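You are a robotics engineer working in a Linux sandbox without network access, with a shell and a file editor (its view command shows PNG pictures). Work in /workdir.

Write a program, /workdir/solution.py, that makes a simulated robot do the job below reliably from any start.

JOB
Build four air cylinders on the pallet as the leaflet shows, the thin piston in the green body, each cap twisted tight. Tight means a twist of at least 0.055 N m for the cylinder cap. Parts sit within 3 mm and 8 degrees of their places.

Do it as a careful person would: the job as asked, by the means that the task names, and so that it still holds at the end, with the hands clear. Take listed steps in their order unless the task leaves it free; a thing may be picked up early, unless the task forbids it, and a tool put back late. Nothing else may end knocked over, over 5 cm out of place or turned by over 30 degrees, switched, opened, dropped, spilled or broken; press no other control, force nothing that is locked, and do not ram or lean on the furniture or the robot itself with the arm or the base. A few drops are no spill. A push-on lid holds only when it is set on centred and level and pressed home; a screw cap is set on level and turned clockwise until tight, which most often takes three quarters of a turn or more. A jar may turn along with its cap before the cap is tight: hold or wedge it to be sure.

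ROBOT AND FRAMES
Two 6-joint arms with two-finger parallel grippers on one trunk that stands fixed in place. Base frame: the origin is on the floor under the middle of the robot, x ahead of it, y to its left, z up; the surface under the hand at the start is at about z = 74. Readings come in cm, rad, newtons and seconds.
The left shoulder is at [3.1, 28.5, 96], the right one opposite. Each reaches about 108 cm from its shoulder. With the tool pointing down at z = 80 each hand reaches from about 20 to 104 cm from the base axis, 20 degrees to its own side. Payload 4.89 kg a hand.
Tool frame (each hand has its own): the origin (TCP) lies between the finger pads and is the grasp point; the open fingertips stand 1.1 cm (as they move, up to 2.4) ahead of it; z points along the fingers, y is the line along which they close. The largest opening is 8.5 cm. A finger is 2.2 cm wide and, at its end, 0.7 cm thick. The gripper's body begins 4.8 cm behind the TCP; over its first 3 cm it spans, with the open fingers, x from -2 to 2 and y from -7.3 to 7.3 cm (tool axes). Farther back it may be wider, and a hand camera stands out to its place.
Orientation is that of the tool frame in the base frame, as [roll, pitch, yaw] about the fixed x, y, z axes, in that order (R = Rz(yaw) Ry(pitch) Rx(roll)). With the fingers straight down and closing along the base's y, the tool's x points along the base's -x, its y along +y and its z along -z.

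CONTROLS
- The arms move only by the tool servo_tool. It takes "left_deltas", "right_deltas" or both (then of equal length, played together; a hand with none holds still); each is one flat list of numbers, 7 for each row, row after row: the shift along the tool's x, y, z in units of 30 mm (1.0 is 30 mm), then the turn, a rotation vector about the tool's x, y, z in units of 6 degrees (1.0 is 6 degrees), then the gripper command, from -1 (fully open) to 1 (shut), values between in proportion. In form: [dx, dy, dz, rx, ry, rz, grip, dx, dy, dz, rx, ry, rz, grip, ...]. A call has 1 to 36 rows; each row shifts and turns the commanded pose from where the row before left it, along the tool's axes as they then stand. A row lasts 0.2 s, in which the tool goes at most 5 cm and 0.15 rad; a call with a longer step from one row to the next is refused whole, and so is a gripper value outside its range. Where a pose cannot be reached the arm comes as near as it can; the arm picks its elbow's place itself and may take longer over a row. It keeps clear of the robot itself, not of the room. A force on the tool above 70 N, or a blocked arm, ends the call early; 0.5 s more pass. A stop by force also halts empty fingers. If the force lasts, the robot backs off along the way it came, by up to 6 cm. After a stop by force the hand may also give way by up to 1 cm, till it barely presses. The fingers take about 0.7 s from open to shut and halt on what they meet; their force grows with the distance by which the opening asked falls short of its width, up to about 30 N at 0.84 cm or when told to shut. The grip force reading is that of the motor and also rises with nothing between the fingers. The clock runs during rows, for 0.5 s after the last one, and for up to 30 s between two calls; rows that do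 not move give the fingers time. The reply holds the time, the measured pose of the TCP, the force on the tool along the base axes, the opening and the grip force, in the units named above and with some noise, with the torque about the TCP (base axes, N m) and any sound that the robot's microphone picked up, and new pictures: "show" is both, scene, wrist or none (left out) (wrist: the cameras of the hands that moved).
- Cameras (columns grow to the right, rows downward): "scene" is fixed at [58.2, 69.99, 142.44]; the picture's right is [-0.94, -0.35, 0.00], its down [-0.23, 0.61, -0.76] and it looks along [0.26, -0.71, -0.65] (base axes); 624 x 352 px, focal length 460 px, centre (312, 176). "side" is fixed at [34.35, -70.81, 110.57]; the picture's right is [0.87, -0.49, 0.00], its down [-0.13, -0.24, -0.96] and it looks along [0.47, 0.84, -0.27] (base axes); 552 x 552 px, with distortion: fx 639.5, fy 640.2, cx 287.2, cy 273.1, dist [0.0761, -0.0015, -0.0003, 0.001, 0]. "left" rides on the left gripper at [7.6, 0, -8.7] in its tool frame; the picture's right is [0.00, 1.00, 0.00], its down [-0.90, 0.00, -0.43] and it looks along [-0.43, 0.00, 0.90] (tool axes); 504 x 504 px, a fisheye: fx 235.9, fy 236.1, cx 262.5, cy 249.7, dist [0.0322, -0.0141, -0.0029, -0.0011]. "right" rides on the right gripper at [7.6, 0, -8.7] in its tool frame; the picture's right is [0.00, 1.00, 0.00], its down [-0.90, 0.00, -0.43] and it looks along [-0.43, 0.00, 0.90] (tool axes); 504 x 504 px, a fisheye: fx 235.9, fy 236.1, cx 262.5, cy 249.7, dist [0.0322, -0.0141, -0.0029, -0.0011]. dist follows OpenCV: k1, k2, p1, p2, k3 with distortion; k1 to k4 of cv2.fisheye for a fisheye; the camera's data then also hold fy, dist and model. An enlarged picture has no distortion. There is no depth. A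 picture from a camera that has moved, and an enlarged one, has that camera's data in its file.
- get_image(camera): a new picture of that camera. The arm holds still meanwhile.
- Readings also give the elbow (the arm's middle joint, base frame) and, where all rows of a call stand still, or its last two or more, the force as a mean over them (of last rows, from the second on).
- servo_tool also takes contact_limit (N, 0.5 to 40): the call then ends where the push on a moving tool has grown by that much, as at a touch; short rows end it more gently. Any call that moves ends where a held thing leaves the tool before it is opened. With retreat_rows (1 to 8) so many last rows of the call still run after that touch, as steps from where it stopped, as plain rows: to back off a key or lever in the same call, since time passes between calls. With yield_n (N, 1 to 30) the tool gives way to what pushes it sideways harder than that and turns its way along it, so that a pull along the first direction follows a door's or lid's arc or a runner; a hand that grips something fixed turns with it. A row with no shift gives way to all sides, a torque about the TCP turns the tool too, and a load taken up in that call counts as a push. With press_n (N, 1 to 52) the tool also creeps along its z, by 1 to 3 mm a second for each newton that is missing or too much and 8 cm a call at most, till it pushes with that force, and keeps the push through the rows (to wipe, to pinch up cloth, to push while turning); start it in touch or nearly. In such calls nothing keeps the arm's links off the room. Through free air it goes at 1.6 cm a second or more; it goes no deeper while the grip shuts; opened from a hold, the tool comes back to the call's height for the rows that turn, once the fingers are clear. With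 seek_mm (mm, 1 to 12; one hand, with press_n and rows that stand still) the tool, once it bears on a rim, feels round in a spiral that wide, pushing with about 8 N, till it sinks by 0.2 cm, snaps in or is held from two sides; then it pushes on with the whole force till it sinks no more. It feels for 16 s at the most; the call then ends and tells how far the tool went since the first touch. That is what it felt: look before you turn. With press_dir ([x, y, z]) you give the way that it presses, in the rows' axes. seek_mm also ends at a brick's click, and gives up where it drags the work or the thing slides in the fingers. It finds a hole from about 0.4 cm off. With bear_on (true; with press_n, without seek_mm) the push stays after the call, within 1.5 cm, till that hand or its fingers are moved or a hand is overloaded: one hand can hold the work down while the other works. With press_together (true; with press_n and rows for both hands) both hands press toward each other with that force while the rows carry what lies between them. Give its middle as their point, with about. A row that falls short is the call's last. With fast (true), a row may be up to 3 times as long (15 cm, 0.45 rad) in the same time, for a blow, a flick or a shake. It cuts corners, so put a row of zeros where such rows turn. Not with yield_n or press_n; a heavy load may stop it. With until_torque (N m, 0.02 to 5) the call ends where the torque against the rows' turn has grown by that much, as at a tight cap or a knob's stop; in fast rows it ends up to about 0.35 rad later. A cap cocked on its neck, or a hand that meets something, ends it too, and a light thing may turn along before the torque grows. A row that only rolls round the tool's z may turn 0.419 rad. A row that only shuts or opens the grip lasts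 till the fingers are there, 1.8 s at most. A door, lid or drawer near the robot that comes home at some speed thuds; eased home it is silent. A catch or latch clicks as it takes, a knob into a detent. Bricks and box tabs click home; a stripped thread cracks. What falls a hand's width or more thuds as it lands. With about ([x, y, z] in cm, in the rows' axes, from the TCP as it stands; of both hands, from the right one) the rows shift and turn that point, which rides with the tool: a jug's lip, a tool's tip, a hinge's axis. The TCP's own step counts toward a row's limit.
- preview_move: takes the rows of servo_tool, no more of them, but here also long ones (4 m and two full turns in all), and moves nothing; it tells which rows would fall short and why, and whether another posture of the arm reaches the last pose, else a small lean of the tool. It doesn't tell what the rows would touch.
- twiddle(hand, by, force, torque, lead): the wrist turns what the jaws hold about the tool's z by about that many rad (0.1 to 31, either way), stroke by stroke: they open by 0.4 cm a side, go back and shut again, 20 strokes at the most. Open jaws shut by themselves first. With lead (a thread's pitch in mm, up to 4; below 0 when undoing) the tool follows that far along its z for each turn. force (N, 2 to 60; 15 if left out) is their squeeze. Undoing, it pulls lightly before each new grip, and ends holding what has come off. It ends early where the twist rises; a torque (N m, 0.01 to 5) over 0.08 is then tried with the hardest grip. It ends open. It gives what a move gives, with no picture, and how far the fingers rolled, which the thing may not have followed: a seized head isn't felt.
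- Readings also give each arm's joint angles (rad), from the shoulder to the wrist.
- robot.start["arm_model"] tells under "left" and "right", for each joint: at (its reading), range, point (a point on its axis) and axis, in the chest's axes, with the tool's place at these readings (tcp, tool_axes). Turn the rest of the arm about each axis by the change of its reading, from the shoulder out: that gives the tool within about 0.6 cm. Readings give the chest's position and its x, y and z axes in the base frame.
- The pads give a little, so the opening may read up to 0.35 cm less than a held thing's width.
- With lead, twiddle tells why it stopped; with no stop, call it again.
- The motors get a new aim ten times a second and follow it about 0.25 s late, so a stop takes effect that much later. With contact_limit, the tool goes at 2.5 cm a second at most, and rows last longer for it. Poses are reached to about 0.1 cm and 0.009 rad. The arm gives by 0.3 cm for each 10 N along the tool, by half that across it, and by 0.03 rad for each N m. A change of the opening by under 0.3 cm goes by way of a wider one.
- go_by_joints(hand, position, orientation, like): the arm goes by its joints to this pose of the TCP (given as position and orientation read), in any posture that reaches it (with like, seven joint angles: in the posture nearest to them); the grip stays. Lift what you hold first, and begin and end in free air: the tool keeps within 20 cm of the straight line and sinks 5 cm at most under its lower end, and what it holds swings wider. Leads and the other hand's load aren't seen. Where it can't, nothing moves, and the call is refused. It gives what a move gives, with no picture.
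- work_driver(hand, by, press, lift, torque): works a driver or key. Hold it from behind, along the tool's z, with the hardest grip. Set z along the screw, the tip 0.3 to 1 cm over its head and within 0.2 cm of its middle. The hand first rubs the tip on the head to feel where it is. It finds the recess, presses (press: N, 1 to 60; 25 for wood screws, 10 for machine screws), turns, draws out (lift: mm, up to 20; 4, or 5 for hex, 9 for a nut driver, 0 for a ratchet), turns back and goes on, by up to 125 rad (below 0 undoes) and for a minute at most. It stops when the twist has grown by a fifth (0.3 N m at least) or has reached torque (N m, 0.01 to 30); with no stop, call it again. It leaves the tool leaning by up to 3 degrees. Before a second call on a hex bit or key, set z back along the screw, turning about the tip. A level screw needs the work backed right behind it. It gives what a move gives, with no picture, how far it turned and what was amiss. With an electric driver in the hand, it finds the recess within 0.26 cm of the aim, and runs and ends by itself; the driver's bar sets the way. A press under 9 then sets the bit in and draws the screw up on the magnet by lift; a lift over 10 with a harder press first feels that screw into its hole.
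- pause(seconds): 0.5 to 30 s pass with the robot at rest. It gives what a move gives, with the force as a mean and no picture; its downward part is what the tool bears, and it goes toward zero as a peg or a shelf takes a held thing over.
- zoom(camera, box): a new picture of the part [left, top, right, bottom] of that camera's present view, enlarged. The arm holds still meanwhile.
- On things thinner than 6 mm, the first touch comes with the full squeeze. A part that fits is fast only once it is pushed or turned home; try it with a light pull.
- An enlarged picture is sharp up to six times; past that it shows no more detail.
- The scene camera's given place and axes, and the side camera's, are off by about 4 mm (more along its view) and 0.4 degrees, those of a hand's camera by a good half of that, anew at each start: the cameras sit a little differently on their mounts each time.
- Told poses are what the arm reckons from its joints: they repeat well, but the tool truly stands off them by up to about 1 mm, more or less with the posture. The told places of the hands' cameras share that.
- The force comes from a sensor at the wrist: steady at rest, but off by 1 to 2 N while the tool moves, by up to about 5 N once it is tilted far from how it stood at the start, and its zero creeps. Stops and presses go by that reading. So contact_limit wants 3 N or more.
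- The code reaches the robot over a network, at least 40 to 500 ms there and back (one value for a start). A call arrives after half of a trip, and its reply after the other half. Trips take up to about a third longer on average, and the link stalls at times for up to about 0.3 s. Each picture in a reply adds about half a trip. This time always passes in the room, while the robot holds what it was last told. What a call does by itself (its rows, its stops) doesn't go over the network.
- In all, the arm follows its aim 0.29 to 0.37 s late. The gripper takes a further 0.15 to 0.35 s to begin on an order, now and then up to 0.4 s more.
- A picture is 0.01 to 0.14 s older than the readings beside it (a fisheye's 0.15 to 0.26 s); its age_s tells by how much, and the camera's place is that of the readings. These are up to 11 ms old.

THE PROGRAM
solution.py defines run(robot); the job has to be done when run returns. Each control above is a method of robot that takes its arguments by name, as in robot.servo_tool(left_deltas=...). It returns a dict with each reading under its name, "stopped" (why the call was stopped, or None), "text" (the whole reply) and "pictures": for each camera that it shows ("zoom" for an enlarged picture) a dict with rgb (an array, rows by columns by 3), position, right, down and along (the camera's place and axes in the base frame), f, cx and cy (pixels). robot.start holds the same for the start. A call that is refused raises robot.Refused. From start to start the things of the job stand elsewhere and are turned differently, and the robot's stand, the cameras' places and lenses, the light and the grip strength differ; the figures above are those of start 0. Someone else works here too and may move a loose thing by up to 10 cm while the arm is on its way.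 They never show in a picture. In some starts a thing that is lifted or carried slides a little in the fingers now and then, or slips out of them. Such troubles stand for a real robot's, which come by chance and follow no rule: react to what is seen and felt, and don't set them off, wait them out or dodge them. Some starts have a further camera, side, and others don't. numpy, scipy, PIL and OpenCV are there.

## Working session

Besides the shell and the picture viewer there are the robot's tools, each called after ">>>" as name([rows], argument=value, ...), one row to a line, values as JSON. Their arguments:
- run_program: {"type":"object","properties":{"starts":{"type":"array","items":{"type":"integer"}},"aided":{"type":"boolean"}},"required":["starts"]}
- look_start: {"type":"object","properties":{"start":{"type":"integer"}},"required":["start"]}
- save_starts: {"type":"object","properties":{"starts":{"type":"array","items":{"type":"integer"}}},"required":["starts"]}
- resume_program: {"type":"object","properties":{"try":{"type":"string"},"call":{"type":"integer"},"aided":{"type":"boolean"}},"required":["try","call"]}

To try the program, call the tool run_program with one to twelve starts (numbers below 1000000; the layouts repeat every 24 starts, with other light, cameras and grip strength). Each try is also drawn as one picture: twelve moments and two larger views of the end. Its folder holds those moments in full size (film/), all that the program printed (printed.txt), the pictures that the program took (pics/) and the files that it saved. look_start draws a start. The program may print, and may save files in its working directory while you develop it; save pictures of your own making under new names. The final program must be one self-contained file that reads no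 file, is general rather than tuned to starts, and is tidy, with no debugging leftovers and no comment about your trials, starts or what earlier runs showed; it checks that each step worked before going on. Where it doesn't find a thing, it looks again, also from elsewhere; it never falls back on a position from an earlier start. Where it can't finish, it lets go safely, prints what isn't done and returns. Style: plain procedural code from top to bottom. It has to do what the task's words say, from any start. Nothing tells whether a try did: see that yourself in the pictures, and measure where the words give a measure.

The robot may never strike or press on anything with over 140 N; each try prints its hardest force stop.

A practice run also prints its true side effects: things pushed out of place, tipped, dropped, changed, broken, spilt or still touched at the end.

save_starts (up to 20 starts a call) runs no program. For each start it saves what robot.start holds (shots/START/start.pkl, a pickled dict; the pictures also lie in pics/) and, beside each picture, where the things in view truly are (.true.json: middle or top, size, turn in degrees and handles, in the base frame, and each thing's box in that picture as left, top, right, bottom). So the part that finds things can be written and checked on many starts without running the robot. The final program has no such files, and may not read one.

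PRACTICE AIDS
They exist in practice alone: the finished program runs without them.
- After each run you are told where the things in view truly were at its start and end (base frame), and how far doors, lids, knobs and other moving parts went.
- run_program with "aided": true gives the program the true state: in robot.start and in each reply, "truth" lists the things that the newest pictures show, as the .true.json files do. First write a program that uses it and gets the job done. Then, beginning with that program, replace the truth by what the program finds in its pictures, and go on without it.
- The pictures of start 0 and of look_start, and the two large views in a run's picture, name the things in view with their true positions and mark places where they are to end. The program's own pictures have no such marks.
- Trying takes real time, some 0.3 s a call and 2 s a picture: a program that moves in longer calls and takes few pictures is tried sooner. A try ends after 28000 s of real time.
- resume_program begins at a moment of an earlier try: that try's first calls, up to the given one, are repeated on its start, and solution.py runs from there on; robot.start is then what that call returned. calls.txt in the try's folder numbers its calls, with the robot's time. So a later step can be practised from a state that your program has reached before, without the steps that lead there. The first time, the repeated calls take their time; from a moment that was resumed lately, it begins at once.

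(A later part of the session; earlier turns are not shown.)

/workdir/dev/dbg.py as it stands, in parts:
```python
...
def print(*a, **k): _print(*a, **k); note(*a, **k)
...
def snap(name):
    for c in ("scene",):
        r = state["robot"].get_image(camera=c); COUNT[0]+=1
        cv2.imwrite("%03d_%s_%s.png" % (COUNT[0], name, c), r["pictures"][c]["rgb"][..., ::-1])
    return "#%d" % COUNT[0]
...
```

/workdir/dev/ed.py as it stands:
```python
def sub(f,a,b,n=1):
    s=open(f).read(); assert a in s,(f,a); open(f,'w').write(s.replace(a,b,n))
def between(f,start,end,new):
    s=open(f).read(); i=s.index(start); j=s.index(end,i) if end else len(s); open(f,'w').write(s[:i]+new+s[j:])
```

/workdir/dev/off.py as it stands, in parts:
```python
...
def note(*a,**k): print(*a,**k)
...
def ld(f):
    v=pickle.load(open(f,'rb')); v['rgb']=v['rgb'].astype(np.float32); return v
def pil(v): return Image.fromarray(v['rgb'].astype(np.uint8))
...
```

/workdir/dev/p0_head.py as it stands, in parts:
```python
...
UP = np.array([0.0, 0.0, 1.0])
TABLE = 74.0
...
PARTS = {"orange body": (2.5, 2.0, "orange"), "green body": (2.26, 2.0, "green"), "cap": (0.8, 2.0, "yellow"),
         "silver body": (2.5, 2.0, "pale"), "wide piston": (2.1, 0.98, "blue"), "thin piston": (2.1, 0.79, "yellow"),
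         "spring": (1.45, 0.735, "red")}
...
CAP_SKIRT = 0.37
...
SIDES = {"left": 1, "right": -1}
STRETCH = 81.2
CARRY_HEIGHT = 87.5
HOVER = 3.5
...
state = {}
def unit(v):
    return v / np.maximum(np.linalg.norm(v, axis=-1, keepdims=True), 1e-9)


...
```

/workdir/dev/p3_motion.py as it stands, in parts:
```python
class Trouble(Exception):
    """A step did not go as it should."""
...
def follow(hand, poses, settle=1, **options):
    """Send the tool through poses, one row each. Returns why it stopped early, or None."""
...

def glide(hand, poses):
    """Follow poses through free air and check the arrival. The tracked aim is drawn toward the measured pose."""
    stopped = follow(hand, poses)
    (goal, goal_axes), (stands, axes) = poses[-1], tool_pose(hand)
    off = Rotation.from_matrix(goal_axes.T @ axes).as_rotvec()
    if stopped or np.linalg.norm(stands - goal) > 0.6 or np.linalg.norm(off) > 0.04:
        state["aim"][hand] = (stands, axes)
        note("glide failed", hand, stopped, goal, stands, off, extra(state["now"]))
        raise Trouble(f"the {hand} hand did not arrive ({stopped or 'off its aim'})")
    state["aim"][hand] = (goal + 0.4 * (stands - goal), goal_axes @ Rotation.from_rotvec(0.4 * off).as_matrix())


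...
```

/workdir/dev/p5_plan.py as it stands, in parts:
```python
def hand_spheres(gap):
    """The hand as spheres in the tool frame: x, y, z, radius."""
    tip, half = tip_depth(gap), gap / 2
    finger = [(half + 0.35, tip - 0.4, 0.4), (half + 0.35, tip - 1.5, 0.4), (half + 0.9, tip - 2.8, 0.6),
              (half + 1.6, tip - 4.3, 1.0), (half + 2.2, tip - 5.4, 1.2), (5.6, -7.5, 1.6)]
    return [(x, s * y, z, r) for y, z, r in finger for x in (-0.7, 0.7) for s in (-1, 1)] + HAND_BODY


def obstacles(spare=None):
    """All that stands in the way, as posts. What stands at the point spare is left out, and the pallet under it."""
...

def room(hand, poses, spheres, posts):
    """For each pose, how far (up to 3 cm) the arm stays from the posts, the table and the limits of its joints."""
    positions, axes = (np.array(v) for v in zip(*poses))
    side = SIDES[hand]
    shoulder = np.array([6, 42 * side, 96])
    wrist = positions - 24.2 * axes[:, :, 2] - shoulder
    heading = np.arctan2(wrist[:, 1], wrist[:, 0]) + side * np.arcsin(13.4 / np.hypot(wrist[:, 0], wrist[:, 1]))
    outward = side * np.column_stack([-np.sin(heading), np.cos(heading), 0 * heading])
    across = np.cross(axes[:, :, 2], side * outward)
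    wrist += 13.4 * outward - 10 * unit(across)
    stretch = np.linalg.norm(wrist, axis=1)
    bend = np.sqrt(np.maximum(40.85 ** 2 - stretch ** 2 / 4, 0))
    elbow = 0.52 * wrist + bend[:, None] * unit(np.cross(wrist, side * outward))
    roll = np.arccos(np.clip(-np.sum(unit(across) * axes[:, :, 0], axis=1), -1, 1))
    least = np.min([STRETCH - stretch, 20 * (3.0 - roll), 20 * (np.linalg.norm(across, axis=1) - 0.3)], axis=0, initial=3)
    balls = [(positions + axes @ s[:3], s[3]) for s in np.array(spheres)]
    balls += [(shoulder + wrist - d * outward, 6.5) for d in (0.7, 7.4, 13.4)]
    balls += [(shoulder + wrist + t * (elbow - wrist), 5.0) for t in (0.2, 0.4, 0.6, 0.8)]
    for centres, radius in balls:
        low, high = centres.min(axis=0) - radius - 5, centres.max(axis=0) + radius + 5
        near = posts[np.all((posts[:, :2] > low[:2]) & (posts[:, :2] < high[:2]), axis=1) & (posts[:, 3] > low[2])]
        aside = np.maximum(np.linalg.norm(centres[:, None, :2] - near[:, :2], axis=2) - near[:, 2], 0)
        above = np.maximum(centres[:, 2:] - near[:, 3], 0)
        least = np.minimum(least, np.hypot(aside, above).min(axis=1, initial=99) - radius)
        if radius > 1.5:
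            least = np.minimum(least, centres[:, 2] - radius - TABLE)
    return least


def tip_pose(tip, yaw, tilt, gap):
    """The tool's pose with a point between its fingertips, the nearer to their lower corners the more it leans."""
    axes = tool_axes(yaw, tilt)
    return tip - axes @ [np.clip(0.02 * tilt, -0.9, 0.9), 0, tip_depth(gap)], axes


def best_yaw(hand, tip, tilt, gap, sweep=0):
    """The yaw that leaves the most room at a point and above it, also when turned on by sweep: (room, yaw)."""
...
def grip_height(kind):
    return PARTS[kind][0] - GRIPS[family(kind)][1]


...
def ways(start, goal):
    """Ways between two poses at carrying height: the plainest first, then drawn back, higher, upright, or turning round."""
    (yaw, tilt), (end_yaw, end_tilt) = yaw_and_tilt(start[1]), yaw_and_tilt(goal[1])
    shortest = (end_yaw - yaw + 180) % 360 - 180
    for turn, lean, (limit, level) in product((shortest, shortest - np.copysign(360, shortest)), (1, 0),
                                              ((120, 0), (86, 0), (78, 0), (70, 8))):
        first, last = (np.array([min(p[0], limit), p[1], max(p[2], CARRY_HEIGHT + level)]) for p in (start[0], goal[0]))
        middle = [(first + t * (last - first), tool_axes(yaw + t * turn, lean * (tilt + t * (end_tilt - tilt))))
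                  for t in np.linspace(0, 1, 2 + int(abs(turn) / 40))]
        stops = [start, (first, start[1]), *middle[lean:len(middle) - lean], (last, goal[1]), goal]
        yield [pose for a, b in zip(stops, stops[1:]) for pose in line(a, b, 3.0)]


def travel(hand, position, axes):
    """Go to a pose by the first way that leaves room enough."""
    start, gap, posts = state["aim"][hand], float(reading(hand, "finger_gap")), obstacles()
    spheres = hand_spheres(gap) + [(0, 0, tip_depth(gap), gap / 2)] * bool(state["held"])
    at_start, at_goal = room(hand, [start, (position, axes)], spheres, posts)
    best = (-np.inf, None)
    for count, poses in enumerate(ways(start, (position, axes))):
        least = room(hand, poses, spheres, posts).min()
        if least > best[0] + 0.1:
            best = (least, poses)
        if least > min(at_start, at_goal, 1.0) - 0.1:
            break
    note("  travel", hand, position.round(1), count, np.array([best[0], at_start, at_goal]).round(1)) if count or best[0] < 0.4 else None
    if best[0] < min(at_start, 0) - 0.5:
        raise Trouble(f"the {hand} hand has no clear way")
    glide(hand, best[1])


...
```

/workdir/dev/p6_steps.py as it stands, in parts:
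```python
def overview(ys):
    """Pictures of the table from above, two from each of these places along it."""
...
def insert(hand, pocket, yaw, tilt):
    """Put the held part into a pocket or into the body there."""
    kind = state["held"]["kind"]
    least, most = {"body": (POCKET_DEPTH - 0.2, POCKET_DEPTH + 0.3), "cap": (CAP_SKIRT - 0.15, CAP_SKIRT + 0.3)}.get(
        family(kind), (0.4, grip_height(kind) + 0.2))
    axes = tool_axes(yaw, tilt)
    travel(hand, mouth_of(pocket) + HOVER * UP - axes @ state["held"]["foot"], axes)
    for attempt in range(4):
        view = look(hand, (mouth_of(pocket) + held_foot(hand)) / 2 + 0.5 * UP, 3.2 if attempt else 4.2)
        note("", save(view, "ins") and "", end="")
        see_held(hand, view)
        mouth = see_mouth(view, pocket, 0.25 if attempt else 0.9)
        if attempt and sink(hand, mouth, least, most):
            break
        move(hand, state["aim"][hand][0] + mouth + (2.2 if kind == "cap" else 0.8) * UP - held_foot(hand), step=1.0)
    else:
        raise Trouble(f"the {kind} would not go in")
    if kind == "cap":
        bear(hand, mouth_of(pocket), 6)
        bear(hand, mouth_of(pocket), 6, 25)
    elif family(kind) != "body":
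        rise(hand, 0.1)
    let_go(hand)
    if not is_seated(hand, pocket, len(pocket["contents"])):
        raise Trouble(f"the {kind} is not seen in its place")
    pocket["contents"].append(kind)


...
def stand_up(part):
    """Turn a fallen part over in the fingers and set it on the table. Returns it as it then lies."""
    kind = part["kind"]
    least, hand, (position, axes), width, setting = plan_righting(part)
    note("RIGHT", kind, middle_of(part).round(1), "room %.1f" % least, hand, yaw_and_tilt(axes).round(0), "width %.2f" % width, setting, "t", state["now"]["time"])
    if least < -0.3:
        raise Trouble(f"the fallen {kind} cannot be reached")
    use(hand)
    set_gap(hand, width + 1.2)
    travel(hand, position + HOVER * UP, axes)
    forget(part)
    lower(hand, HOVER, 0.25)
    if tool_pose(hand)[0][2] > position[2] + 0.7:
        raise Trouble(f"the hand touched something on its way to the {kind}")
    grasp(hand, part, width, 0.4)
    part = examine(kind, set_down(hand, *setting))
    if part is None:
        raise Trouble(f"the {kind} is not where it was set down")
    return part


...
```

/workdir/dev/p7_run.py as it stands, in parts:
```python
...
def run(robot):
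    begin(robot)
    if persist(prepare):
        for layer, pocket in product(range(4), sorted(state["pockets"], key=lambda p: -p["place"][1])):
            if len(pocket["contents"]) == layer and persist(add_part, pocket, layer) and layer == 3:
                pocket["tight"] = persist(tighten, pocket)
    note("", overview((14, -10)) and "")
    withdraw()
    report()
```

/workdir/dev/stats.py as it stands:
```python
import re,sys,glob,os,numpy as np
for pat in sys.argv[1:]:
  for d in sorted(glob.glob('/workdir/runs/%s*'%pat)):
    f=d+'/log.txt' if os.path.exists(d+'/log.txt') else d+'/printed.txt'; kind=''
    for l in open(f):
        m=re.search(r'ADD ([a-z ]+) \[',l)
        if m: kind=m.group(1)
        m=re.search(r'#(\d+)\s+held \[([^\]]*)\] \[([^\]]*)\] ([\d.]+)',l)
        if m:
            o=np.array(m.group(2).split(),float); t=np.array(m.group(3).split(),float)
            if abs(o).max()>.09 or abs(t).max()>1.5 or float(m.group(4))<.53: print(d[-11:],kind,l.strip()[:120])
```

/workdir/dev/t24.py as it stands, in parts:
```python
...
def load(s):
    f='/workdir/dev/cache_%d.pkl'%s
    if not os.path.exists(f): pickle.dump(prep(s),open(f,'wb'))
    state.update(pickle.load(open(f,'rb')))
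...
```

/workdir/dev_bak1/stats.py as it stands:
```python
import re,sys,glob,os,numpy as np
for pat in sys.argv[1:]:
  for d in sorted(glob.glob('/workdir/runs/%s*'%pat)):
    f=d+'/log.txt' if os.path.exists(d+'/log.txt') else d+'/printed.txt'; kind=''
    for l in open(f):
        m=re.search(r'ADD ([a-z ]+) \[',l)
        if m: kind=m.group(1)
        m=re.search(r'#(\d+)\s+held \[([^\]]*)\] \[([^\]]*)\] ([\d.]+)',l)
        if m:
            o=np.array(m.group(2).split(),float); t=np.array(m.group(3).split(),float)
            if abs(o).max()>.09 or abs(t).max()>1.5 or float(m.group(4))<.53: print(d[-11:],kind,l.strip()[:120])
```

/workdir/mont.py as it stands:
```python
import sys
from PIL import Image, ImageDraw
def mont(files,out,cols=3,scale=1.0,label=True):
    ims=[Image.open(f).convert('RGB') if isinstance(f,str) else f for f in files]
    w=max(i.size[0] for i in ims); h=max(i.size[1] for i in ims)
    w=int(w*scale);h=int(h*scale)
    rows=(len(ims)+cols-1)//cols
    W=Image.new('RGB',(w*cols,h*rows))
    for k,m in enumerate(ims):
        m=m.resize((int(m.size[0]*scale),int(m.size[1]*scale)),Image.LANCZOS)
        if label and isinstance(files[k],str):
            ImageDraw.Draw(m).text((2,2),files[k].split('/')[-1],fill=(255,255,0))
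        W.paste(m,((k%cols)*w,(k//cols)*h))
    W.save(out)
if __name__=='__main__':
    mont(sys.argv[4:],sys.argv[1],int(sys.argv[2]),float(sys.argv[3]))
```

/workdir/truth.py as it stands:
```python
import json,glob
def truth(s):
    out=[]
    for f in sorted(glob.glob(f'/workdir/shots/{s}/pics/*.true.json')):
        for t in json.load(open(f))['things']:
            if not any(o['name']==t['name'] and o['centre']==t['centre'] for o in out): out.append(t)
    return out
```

```bash
cd /workdir
cat ev.sh; ./ev.sh 029 | cut -c1-220; python dev/stats.py 029; for d in runs/029_*; do echo $d; grep "^ADD\|travel\|EXAMINE\|set down" $d/log.txt | grep -v "room 1.5" | cut -c1-200; done
```

```text
#!/bin/bash
# events of runs
for d in $(ls -d /workdir/runs/$1*); do echo "== $d"; sed -e 's/; the commanded pose now.*//' $d/log.txt | grep -E "Trouble|glide failed|^pallet|travel|pushed|  touch|^\[.*None|twists" | cut -c1-${2:-150}; grep -E "sunk" $d/log.txt | awk '{gsub(/[\[\]]/," "); printf "%s ", $4}'; echo; done
== /workdir/runs/029_start29
pallet [80.885  2.9   78.04 ] 0.94
  twists [ 0.011 -0.001 -0.001  0.138  0.12   0.171  0.131  0.15 ]
  twists [-0.033 -0.023 -0.025  0.137  0.106  0.117  0.116  0.096]
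  twists [0.02  0.022 0.022 0.131 0.14  0.14  0.128 0.13 ]
  travel right [ 96.7 -24.   80.2] 1 [-0.2  2.6 -0.2]
  travel right [78.1 -3.1 86.2] 1 [-0.2 -0.2  1.5]
  twists [0.019 0.008 0.009 0.161 0.1   0.12  0.099 0.159]
-0.624 -0.625 -0.593 -0.605 -1.434 -1.472 -1.408 -1.541 -0.889 -0.896 -0.928 -0.983 -0.315 -0.356 -0.301 -0.329 
== /workdir/runs/029_start30
pallet [84.19  17.075 78.04 ] 0.94
  travel left [101.6  34.8  81.4] 1 [0.4 2.9 0.5]
  travel left [87.3 22.6 87.5] 1 [1.2 0.8 3. ]
  twists [-0.005 -0.016  0.007  0.167  0.139  0.137  0.137  0.137]
  twists [-0.011 -0.001 -0.     0.212  0.121  0.111  0.1    0.121]
  twists [-0.004  0.015  0.004  0.137  0.106 -0.023  0.107  0.088]
  travel left [88.3 -6.4 80.2] 1 [1.5 3.  1.5]
  travel left [87.1 11.2 86. ] 1 [1.4 1.5 1.4]
  twists [0.032 0.011 0.016 0.024 0.015 0.167 0.117 0.167]
-0.652 -0.655 -0.674 -0.677 -1.59 -1.446 -1.602 -1.595 -1.054 -1.041 -1.007 -0.734 -0.342 -0.338 -0.315 -0.316 
== /workdir/runs/029_start34
pallet [91.291  8.995 78.04 ] 0.81
  travel left [103.3  29.7  81.1] 1 [0.5 2.3 0.5]
  travel left [94.4 14.7 85.1] 1 [1.1 0.4 3. ]
Trouble: the wide piston is not where it was.
pallet [91.262  8.974 78.04 ] 0.66
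  twists [-0.003 -0.004 -0.004  0.105  0.057  0.137  0.116  0.077]
  travel left [ 86.1 -12.5  80.2] 1 [1.  3.  1.6]
  twists [-0.055 -0.033 -0.005  0.132  0.112  0.055  0.053  0.018]
Trouble: the cap did not come tight.
pallet [91.365  8.929 78.04 ] 0.70
  twists [ 0.008  0.007 -0.003  0.108  0.088  0.102  0.068  0.135]
  twists [-0.03  -0.     0.012  0.132  0.185  0.104  0.105  0.108]
  travel right [ 52. -36. 104.] 1 [3.  1.1 3. ]
  twists [-0.003 -0.009 -0.027  0.165  0.144  0.157  0.094  0.124]
-0.628 -0.645 -0.646 -0.658 -1.462 -1.482 -1.331 -1.39 -0.903 -0.056 -0.758 -0.724 -0.292 -0.311 -0.285 -0.285 
== /workdir/runs/029_start35
pallet [90.673  4.299 78.04 ] 0.89
  twists [-0.01  -0.003 -0.005  0.139  0.14   0.089  0.149  0.11 ]
  travel left [87.  -9.  80.2] 1 [0.9 3.  0.9]
  travel left [93.9  9.9 86.2] 1 [1.  0.9 1.6]
  twists [-0.009 -0.013  0.001  0.187  0.133  0.129  0.136  0.128]
  twists [-0.021 -0.002 -0.009  0.129  0.134  0.068  0.061  0.117]
  travel right [ 86.9 -22.9  80.2] 1 [2.5 1.1 2.5]
  twists [0.017 0.016 0.042 0.173 0.234 0.196 0.081 0.127]
-0.662 -0.63 -0.629 -0.64 -1.525 -1.411 -1.506 -1.344 -0.842 -0.791 -0.856 -0.673 -0.335 -0.296 -0.331 -0.31 
runs/029_start29
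ADD cap [ 96.8 -24.1] -> [78.1 -3.1] room -0.2 right tilt 2.5 yaws -50 10 via None t 771.0
  travel right [ 96.7 -24.   80.2] 1 [-0.2  2.6 -0.2]
  travel right [78.1 -3.1 86.2] 1 [-0.2 -0.2  1.5]
runs/029_start30
ADD wide piston [101.8  34.3] -> [87.9 22.6] room 0.3 left tilt 22.5 yaws -60 0 via None t 224.0
  travel left [101.6  34.8  81.4] 1 [0.4 2.9 0.5]
  travel left [87.3 22.6 87.5] 1 [1.2 0.8 3. ]
  travel left [88.3 -6.4 80.2] 1 [1.5 3.  1.5]
  travel left [87.1 11.2 86. ] 1 [1.4 1.5 1.4]
runs/029_start34
ADD orange body [103.6  29.6] -> [94.7 14.7] room 0.3 left tilt 17.5 yaws -25 0 via None t 108.3
  travel left [103.3  29.7  81.1] 1 [0.5 2.3 0.5]
  travel left [94.4 14.7 85.1] 1 [1.1 0.4 3. ]
#44 #45 EXAMINE wide piston [82.4  0.8 74. ] [82.47  0.59 75.09] [-0.02  0.02  1.  ] 0.84 0
ADD spring [103.4 -22.8] -> [94.5  3.2] room 1.2 right tilt 37.5 yaws 20 0 via [75.262 -0.026 74.   ] t 581.2
  set down [75.312 -0.033 74.034] 1.48
  travel left [ 86.1 -12.5  80.2] 1 [1.  3.  1.6]
ADD cap [ 89.6 -19.8] -> [94.4  3. ] room 1.3 right tilt 22.5 yaws 0 40 via None t 987.4
  travel right [ 52. -36. 104.] 1 [3.  1.1 3. ]
runs/029_start35
ADD spring [ 90.1 -28.8] -> [93.7 -1.7] room 1.1 right tilt 17.5 yaws -90 5 via None t 421.7
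ADD cap [87.1 -9.3] -> [94.2  9.9] room 0.9 left tilt 15.0 yaws -70 10 via None t 525.6
  travel left [87.  -9.  80.2] 1 [0.9 3.  0.9]
  travel left [93.9  9.9 86.2] 1 [1.  0.9 1.6]
  travel right [ 86.9 -22.9  80.2] 1 [2.5 1.1 2.5]
```

View /workdir/runs/029_start34/film.png

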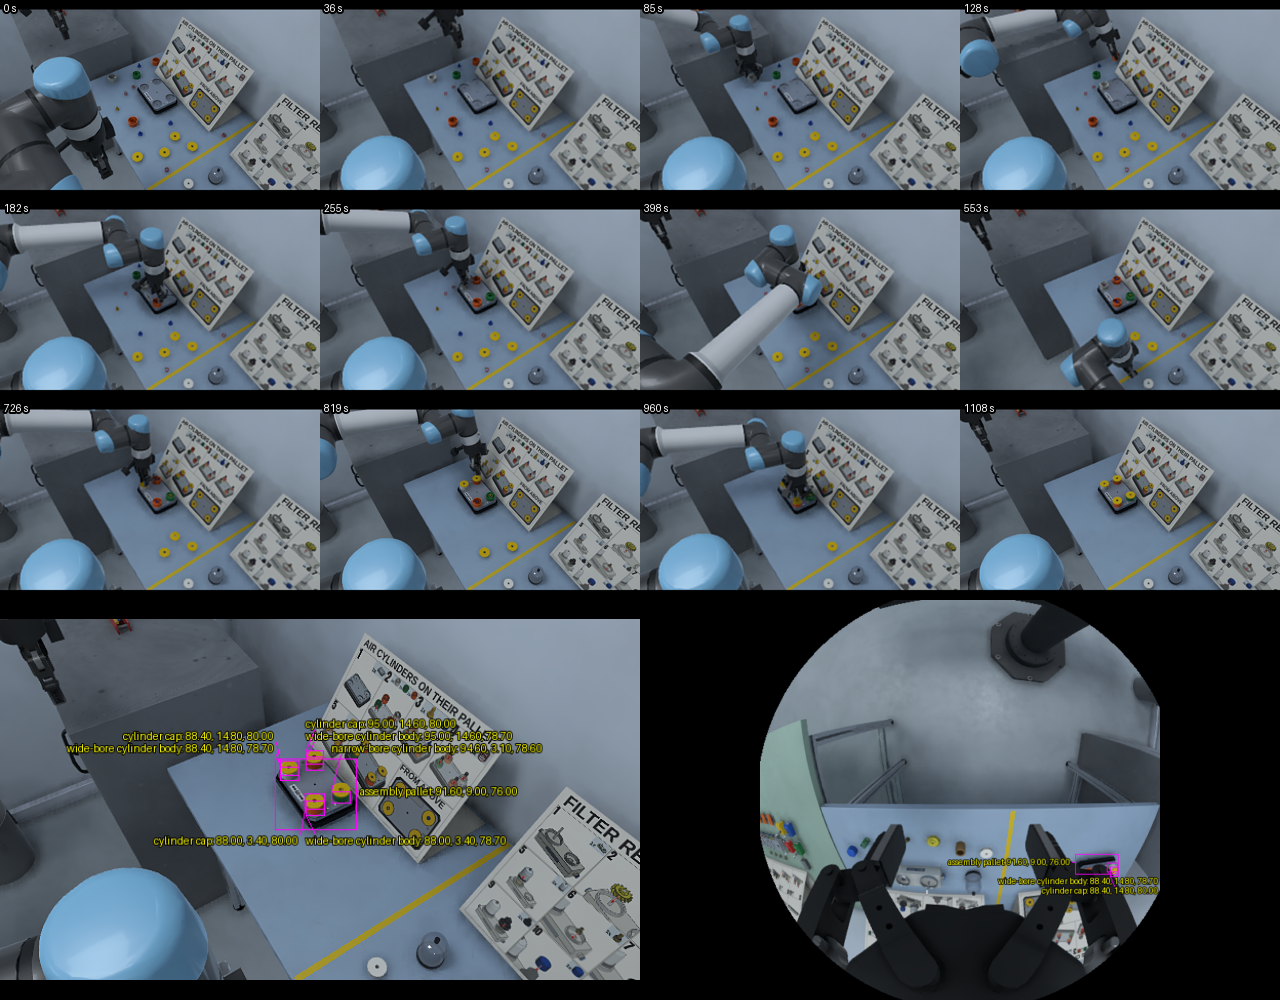

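```bash
cd /workdir/dev; cat > t25.py <<'E'
from t24 import *
for s,kind,xy in ((29,'cap',(96.8,-24.1)),(6,'wide piston',(101.8,34.3)),(10,'orange body',(103.6,29.6))):
    load(s); part=min(state['parts'],key=lambda p:np.linalg.norm(p['foot'][:2]-xy)); gap=2*PARTS[kind][1]+1.2
    tip=part['foot']+grip_height(kind)*UP
    hand='right' if xy[1]<0 else 'left'
    print(s,kind,part['foot'])
    for tilt in (-10,-5,0,5,10,15,20,25,30,35,40):
        r,yaw=best_yaw(hand,tip,tilt,gap); P=[tip_pose(tip+u*UP,yaw,tilt,gap) for u in (0,HOVER)]
        S=hand_spheres(gap); each=[room(hand,P,[x],obstacles(tip)).min() for x in S]
        print('  tilt',tilt,'room %.2f'%r,'yaw',yaw,'arm %.2f'%room(hand,P,[],obstacles(tip)).min(),np.round(S[int(np.argmin(each))],1))
E
python t25.py; cd ..; ls runs/029_start29/*_pick.pkl | tail -3; python - <<'E'
import sys; sys.path.insert(0,'/workdir/dev')
from off import *
fs=sorted(glob.glob('/workdir/runs/029_start29/*_pick.pkl'))[-2:]
ims=[pil(ld(f)) for f in fs]
import os
print(sorted(os.listdir('/workdir/runs/029_start29/film')))
E
```

```text
29 cap [ 96.654 -24.093  74.   ]
  tilt -10 room -2.00 yaw -65 arm -1.85 [ -4.   0. -11.   2.]
  tilt -5 room -1.41 yaw -60 arm -1.41 [-0.7 -3.   1.7  0.4]
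  tilt 0 room -0.64 yaw -45 arm -0.64 [-0.7 -3.   1.7  0.4]
  tilt 5 room -0.44 yaw -55 arm 0.27 [ 7.6  0.  -9.5  2.8]
  tilt 10 room -0.76 yaw -55 arm 1.12 [ 0.7  5.6 -7.5  1.6]
  tilt 15 room -1.10 yaw -60 arm 1.38 [  0.    0.  -11.5   4.3]
  tilt 20 room -1.52 yaw 0 arm 3.00 [-0.7 -5.6 -7.5  1.6]
  tilt 25 room -1.55 yaw 10 arm 3.00 [-0.7 -5.6 -7.5  1.6]
  tilt 30 room -0.90 yaw 0 arm 3.00 [-0.7 -5.6 -7.5  1.6]
  tilt 35 room -0.70 yaw -5 arm 1.88 [-0.7 -4.8 -3.3  1.2]
  tilt 40 room -0.67 yaw -5 arm 0.05 [-0.7  5.6 -7.5  1.6]
6 wide piston [101.774  34.498  74.   ]
  tilt -10 room -2.80 yaw 110 arm -2.64 [ 7.6  0.  -9.5  2.8]
  tilt -5 room -3.18 yaw 120 arm -3.18 [-0.7 -1.9  1.9  0.4]
  tilt 0 room -4.46 yaw 0 arm -4.46 [-0.7 -1.9  1.9  0.4]
  tilt 5 room -2.18 yaw 0 arm -2.18 [-0.7 -1.9  1.9  0.4]
  tilt 10 room -1.11 yaw -45 arm -1.04 [-0.7 -3.8 -3.1  1.2]
  tilt 15 room -0.30 yaw -55 arm -0.26 [-0.7 -3.8 -3.1  1.2]
  tilt 20 room 0.32 yaw -60 arm 0.39 [-0.7 -3.8 -3.1  1.2]
  tilt 25 room 0.63 yaw -65 arm 0.63 [-0.7 -1.9  1.9  0.4]
  tilt 30 room 0.44 yaw -70 arm 0.44 [-0.7 -1.9  1.9  0.4]
  tilt 35 room -0.19 yaw -75 arm -0.19 [-0.7 -1.9  1.9  0.4]
  tilt 40 room -1.20 yaw 0 arm 0.62 [-0.7 -3.8 -3.1  1.2]
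10 orange body [103.761  29.583  74.   ]
  tilt -10 room -4.23 yaw 120 arm -4.23 [-0.7 -3.   1.7  0.4]
  tilt -5 room -5.55 yaw 120 arm -5.55 [-0.7 -3.   1.7  0.4]
  tilt 0 room -6.90 yaw 0 arm -6.90 [-0.7 -3.   1.7  0.4]
  tilt 5 room -4.65 yaw -5 arm -4.65 [-0.7 -3.   1.7  0.4]
  tilt 10 room -2.47 yaw -5 arm -2.47 [-0.7 -3.   1.7  0.4]
  tilt 15 room -0.44 yaw -15 arm -0.44 [-0.7 -3.   1.7  0.4]
  tilt 20 room 0.18 yaw -35 arm 0.23 [ 7.6  0.  -9.5  2.8]
  tilt 25 room -0.97 yaw -40 arm -0.97 [-0.7 -3.   1.7  0.4]
  tilt 30 room -1.53 yaw 40 arm -1.04 [ 0.7 -5.6 -7.5  1.6]
  tilt 35 room -1.32 yaw 40 arm -1.11 [-0.7 -5.6 -7.5  1.6]
  tilt 40 room -1.41 yaw 40 arm -0.49 [-0.7 -5.6 -7.5  1.6]
runs/029_start29/084_pick.pkl
runs/029_start29/090_pick.pkl
runs/029_start29/091_pick.pkl
['00_0s.png', '01_36s.png', '02_75s.png', '03_113s.png', '04_161s.png', '05_202s.png', '06_292s.png', '07_366s.png', '08_500s.png', '09_690s.png', '10_767s.png', '11_882s.png']
```

```bash
cd /workdir/dev; cat > x.py <<'E'
from ed import *
between('p5_plan.py','def room(','def tip_pose(','''def clearance(centres, radius, posts):
    """How far balls stay from the posts and, unless they are as small as the fingers, from the table."""
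    low, high = centres.min(axis=0) - radius - 5, centres.max(axis=0) + radius + 5
    near = posts[np.all((posts[:, :2] > low[:2]) & (posts[:, :2] < high[:2]), axis=1) & (posts[:, 3] > low[2])]
    aside = np.maximum(np.linalg.norm(centres[:, None, :2] - near[:, :2], axis=2) - near[:, 2], 0)
    above = np.maximum(centres[:, 2:] - near[:, 3], 0)
    least = np.hypot(aside, above).min(axis=1, initial=99)
    return (np.minimum(least, centres[:, 2] - TABLE) if radius > 1.5 else least) - radius


def room(hand, poses, spheres, posts):
    """For each pose, how far (up to 3 cm) hand and arm stay from the posts and the arm from its limits.

    What the arm lacks counts threefold, since only the hand feels a touch.
    """
    positions, axes = (np.array(v) for v in zip(*poses))
    side = SIDES[hand]
    shoulder = np.array([6, 42 * side, 96])
    wrist = positions - 24.2 * axes[:, :, 2] - shoulder
    heading = np.arctan2(wrist[:, 1], wrist[:, 0]) + side * np.arcsin(13.4 / np.hypot(wrist[:, 0], wrist[:, 1]))
    outward = side * np.column_stack([-np.sin(heading), np.cos(heading), 0 * heading])
    across = np.cross(axes[:, :, 2], side * outward)
    wrist += 13.4 * outward - 10 * unit(across)
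    stretch = np.linalg.norm(wrist, axis=1)
    bend = np.sqrt(np.maximum(40.85 ** 2 - stretch ** 2 / 4, 0))
    elbow = 0.52 * wrist + bend[:, None] * unit(np.cross(wrist, side * outward))
    roll = np.arccos(np.clip(-np.sum(unit(across) * axes[:, :, 0], axis=1), -1, 1))
    arm = np.min([STRETCH - stretch, 20 * (3.0 - roll), 20 * (np.linalg.norm(across, axis=1) - 0.3),
                  *(clearance(shoulder + wrist - d * outward, 6.5, posts) for d in (0.7, 7.4, 13.4)),
                  *(clearance(shoulder + wrist + t * (elbow - wrist), 5, posts) for t in (0.2, 0.4, 0.6, 0.8))], axis=0)
    gripper = [clearance(positions + axes @ s[:3], s[3], posts) for s in np.array(spheres)]
    return np.min([arm, 3 * arm, *gripper], axis=0, initial=3)


''')
sub('p5_plan.py','''    """Go to a pose by the first way that leaves room enough."""''','''    """Go to a pose by the first way that leaves room enough; where the best one is tight, slowly and feeling."""''')
sub('p5_plan.py','''    if best[0] < min(at_start, 0) - 0.5:
        raise Trouble(f"the {hand} hand has no clear way")
    glide(hand, best[1])''','''    if best[0] < min(at_start - 0.3, LEAST_ROOM):
        raise Trouble(f"the {hand} hand has no clear way")
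    glide(hand, best[1], **({"contact_limit": 10} if best[0] < 0.1 else {}))''')
sub('p3_motion.py','''def glide(hand, poses):''','''def glide(hand, poses, **options):''')
sub('p3_motion.py','''    stopped = follow(hand, poses)
    (goal''','''    stopped = follow(hand, poses, **options)
    (goal''')
sub('p0_head.py','CARRY_HEIGHT','''# The hand and the obstacles are taken as larger than they are, so a little overlap is still tried, with care.
LEAST_ROOM = -1.2
CARRY_HEIGHT''')
sub('p6_steps.py','least < -0.3','least < LEAST_ROOM',2)
sub('p6_steps.py','(CAP_SKIRT - 0.15, CAP_SKIRT + 0.3)','(CAP_SKIRT - 0.2, CAP_SKIRT + 0.3)')
sub('p7_run.py','''    note("", overview((14, -10)) and "")
''','''    note("", snap("end"))
''')
E
python x.py; ./mk2.sh; cd ..
```

```text
(no output)
```

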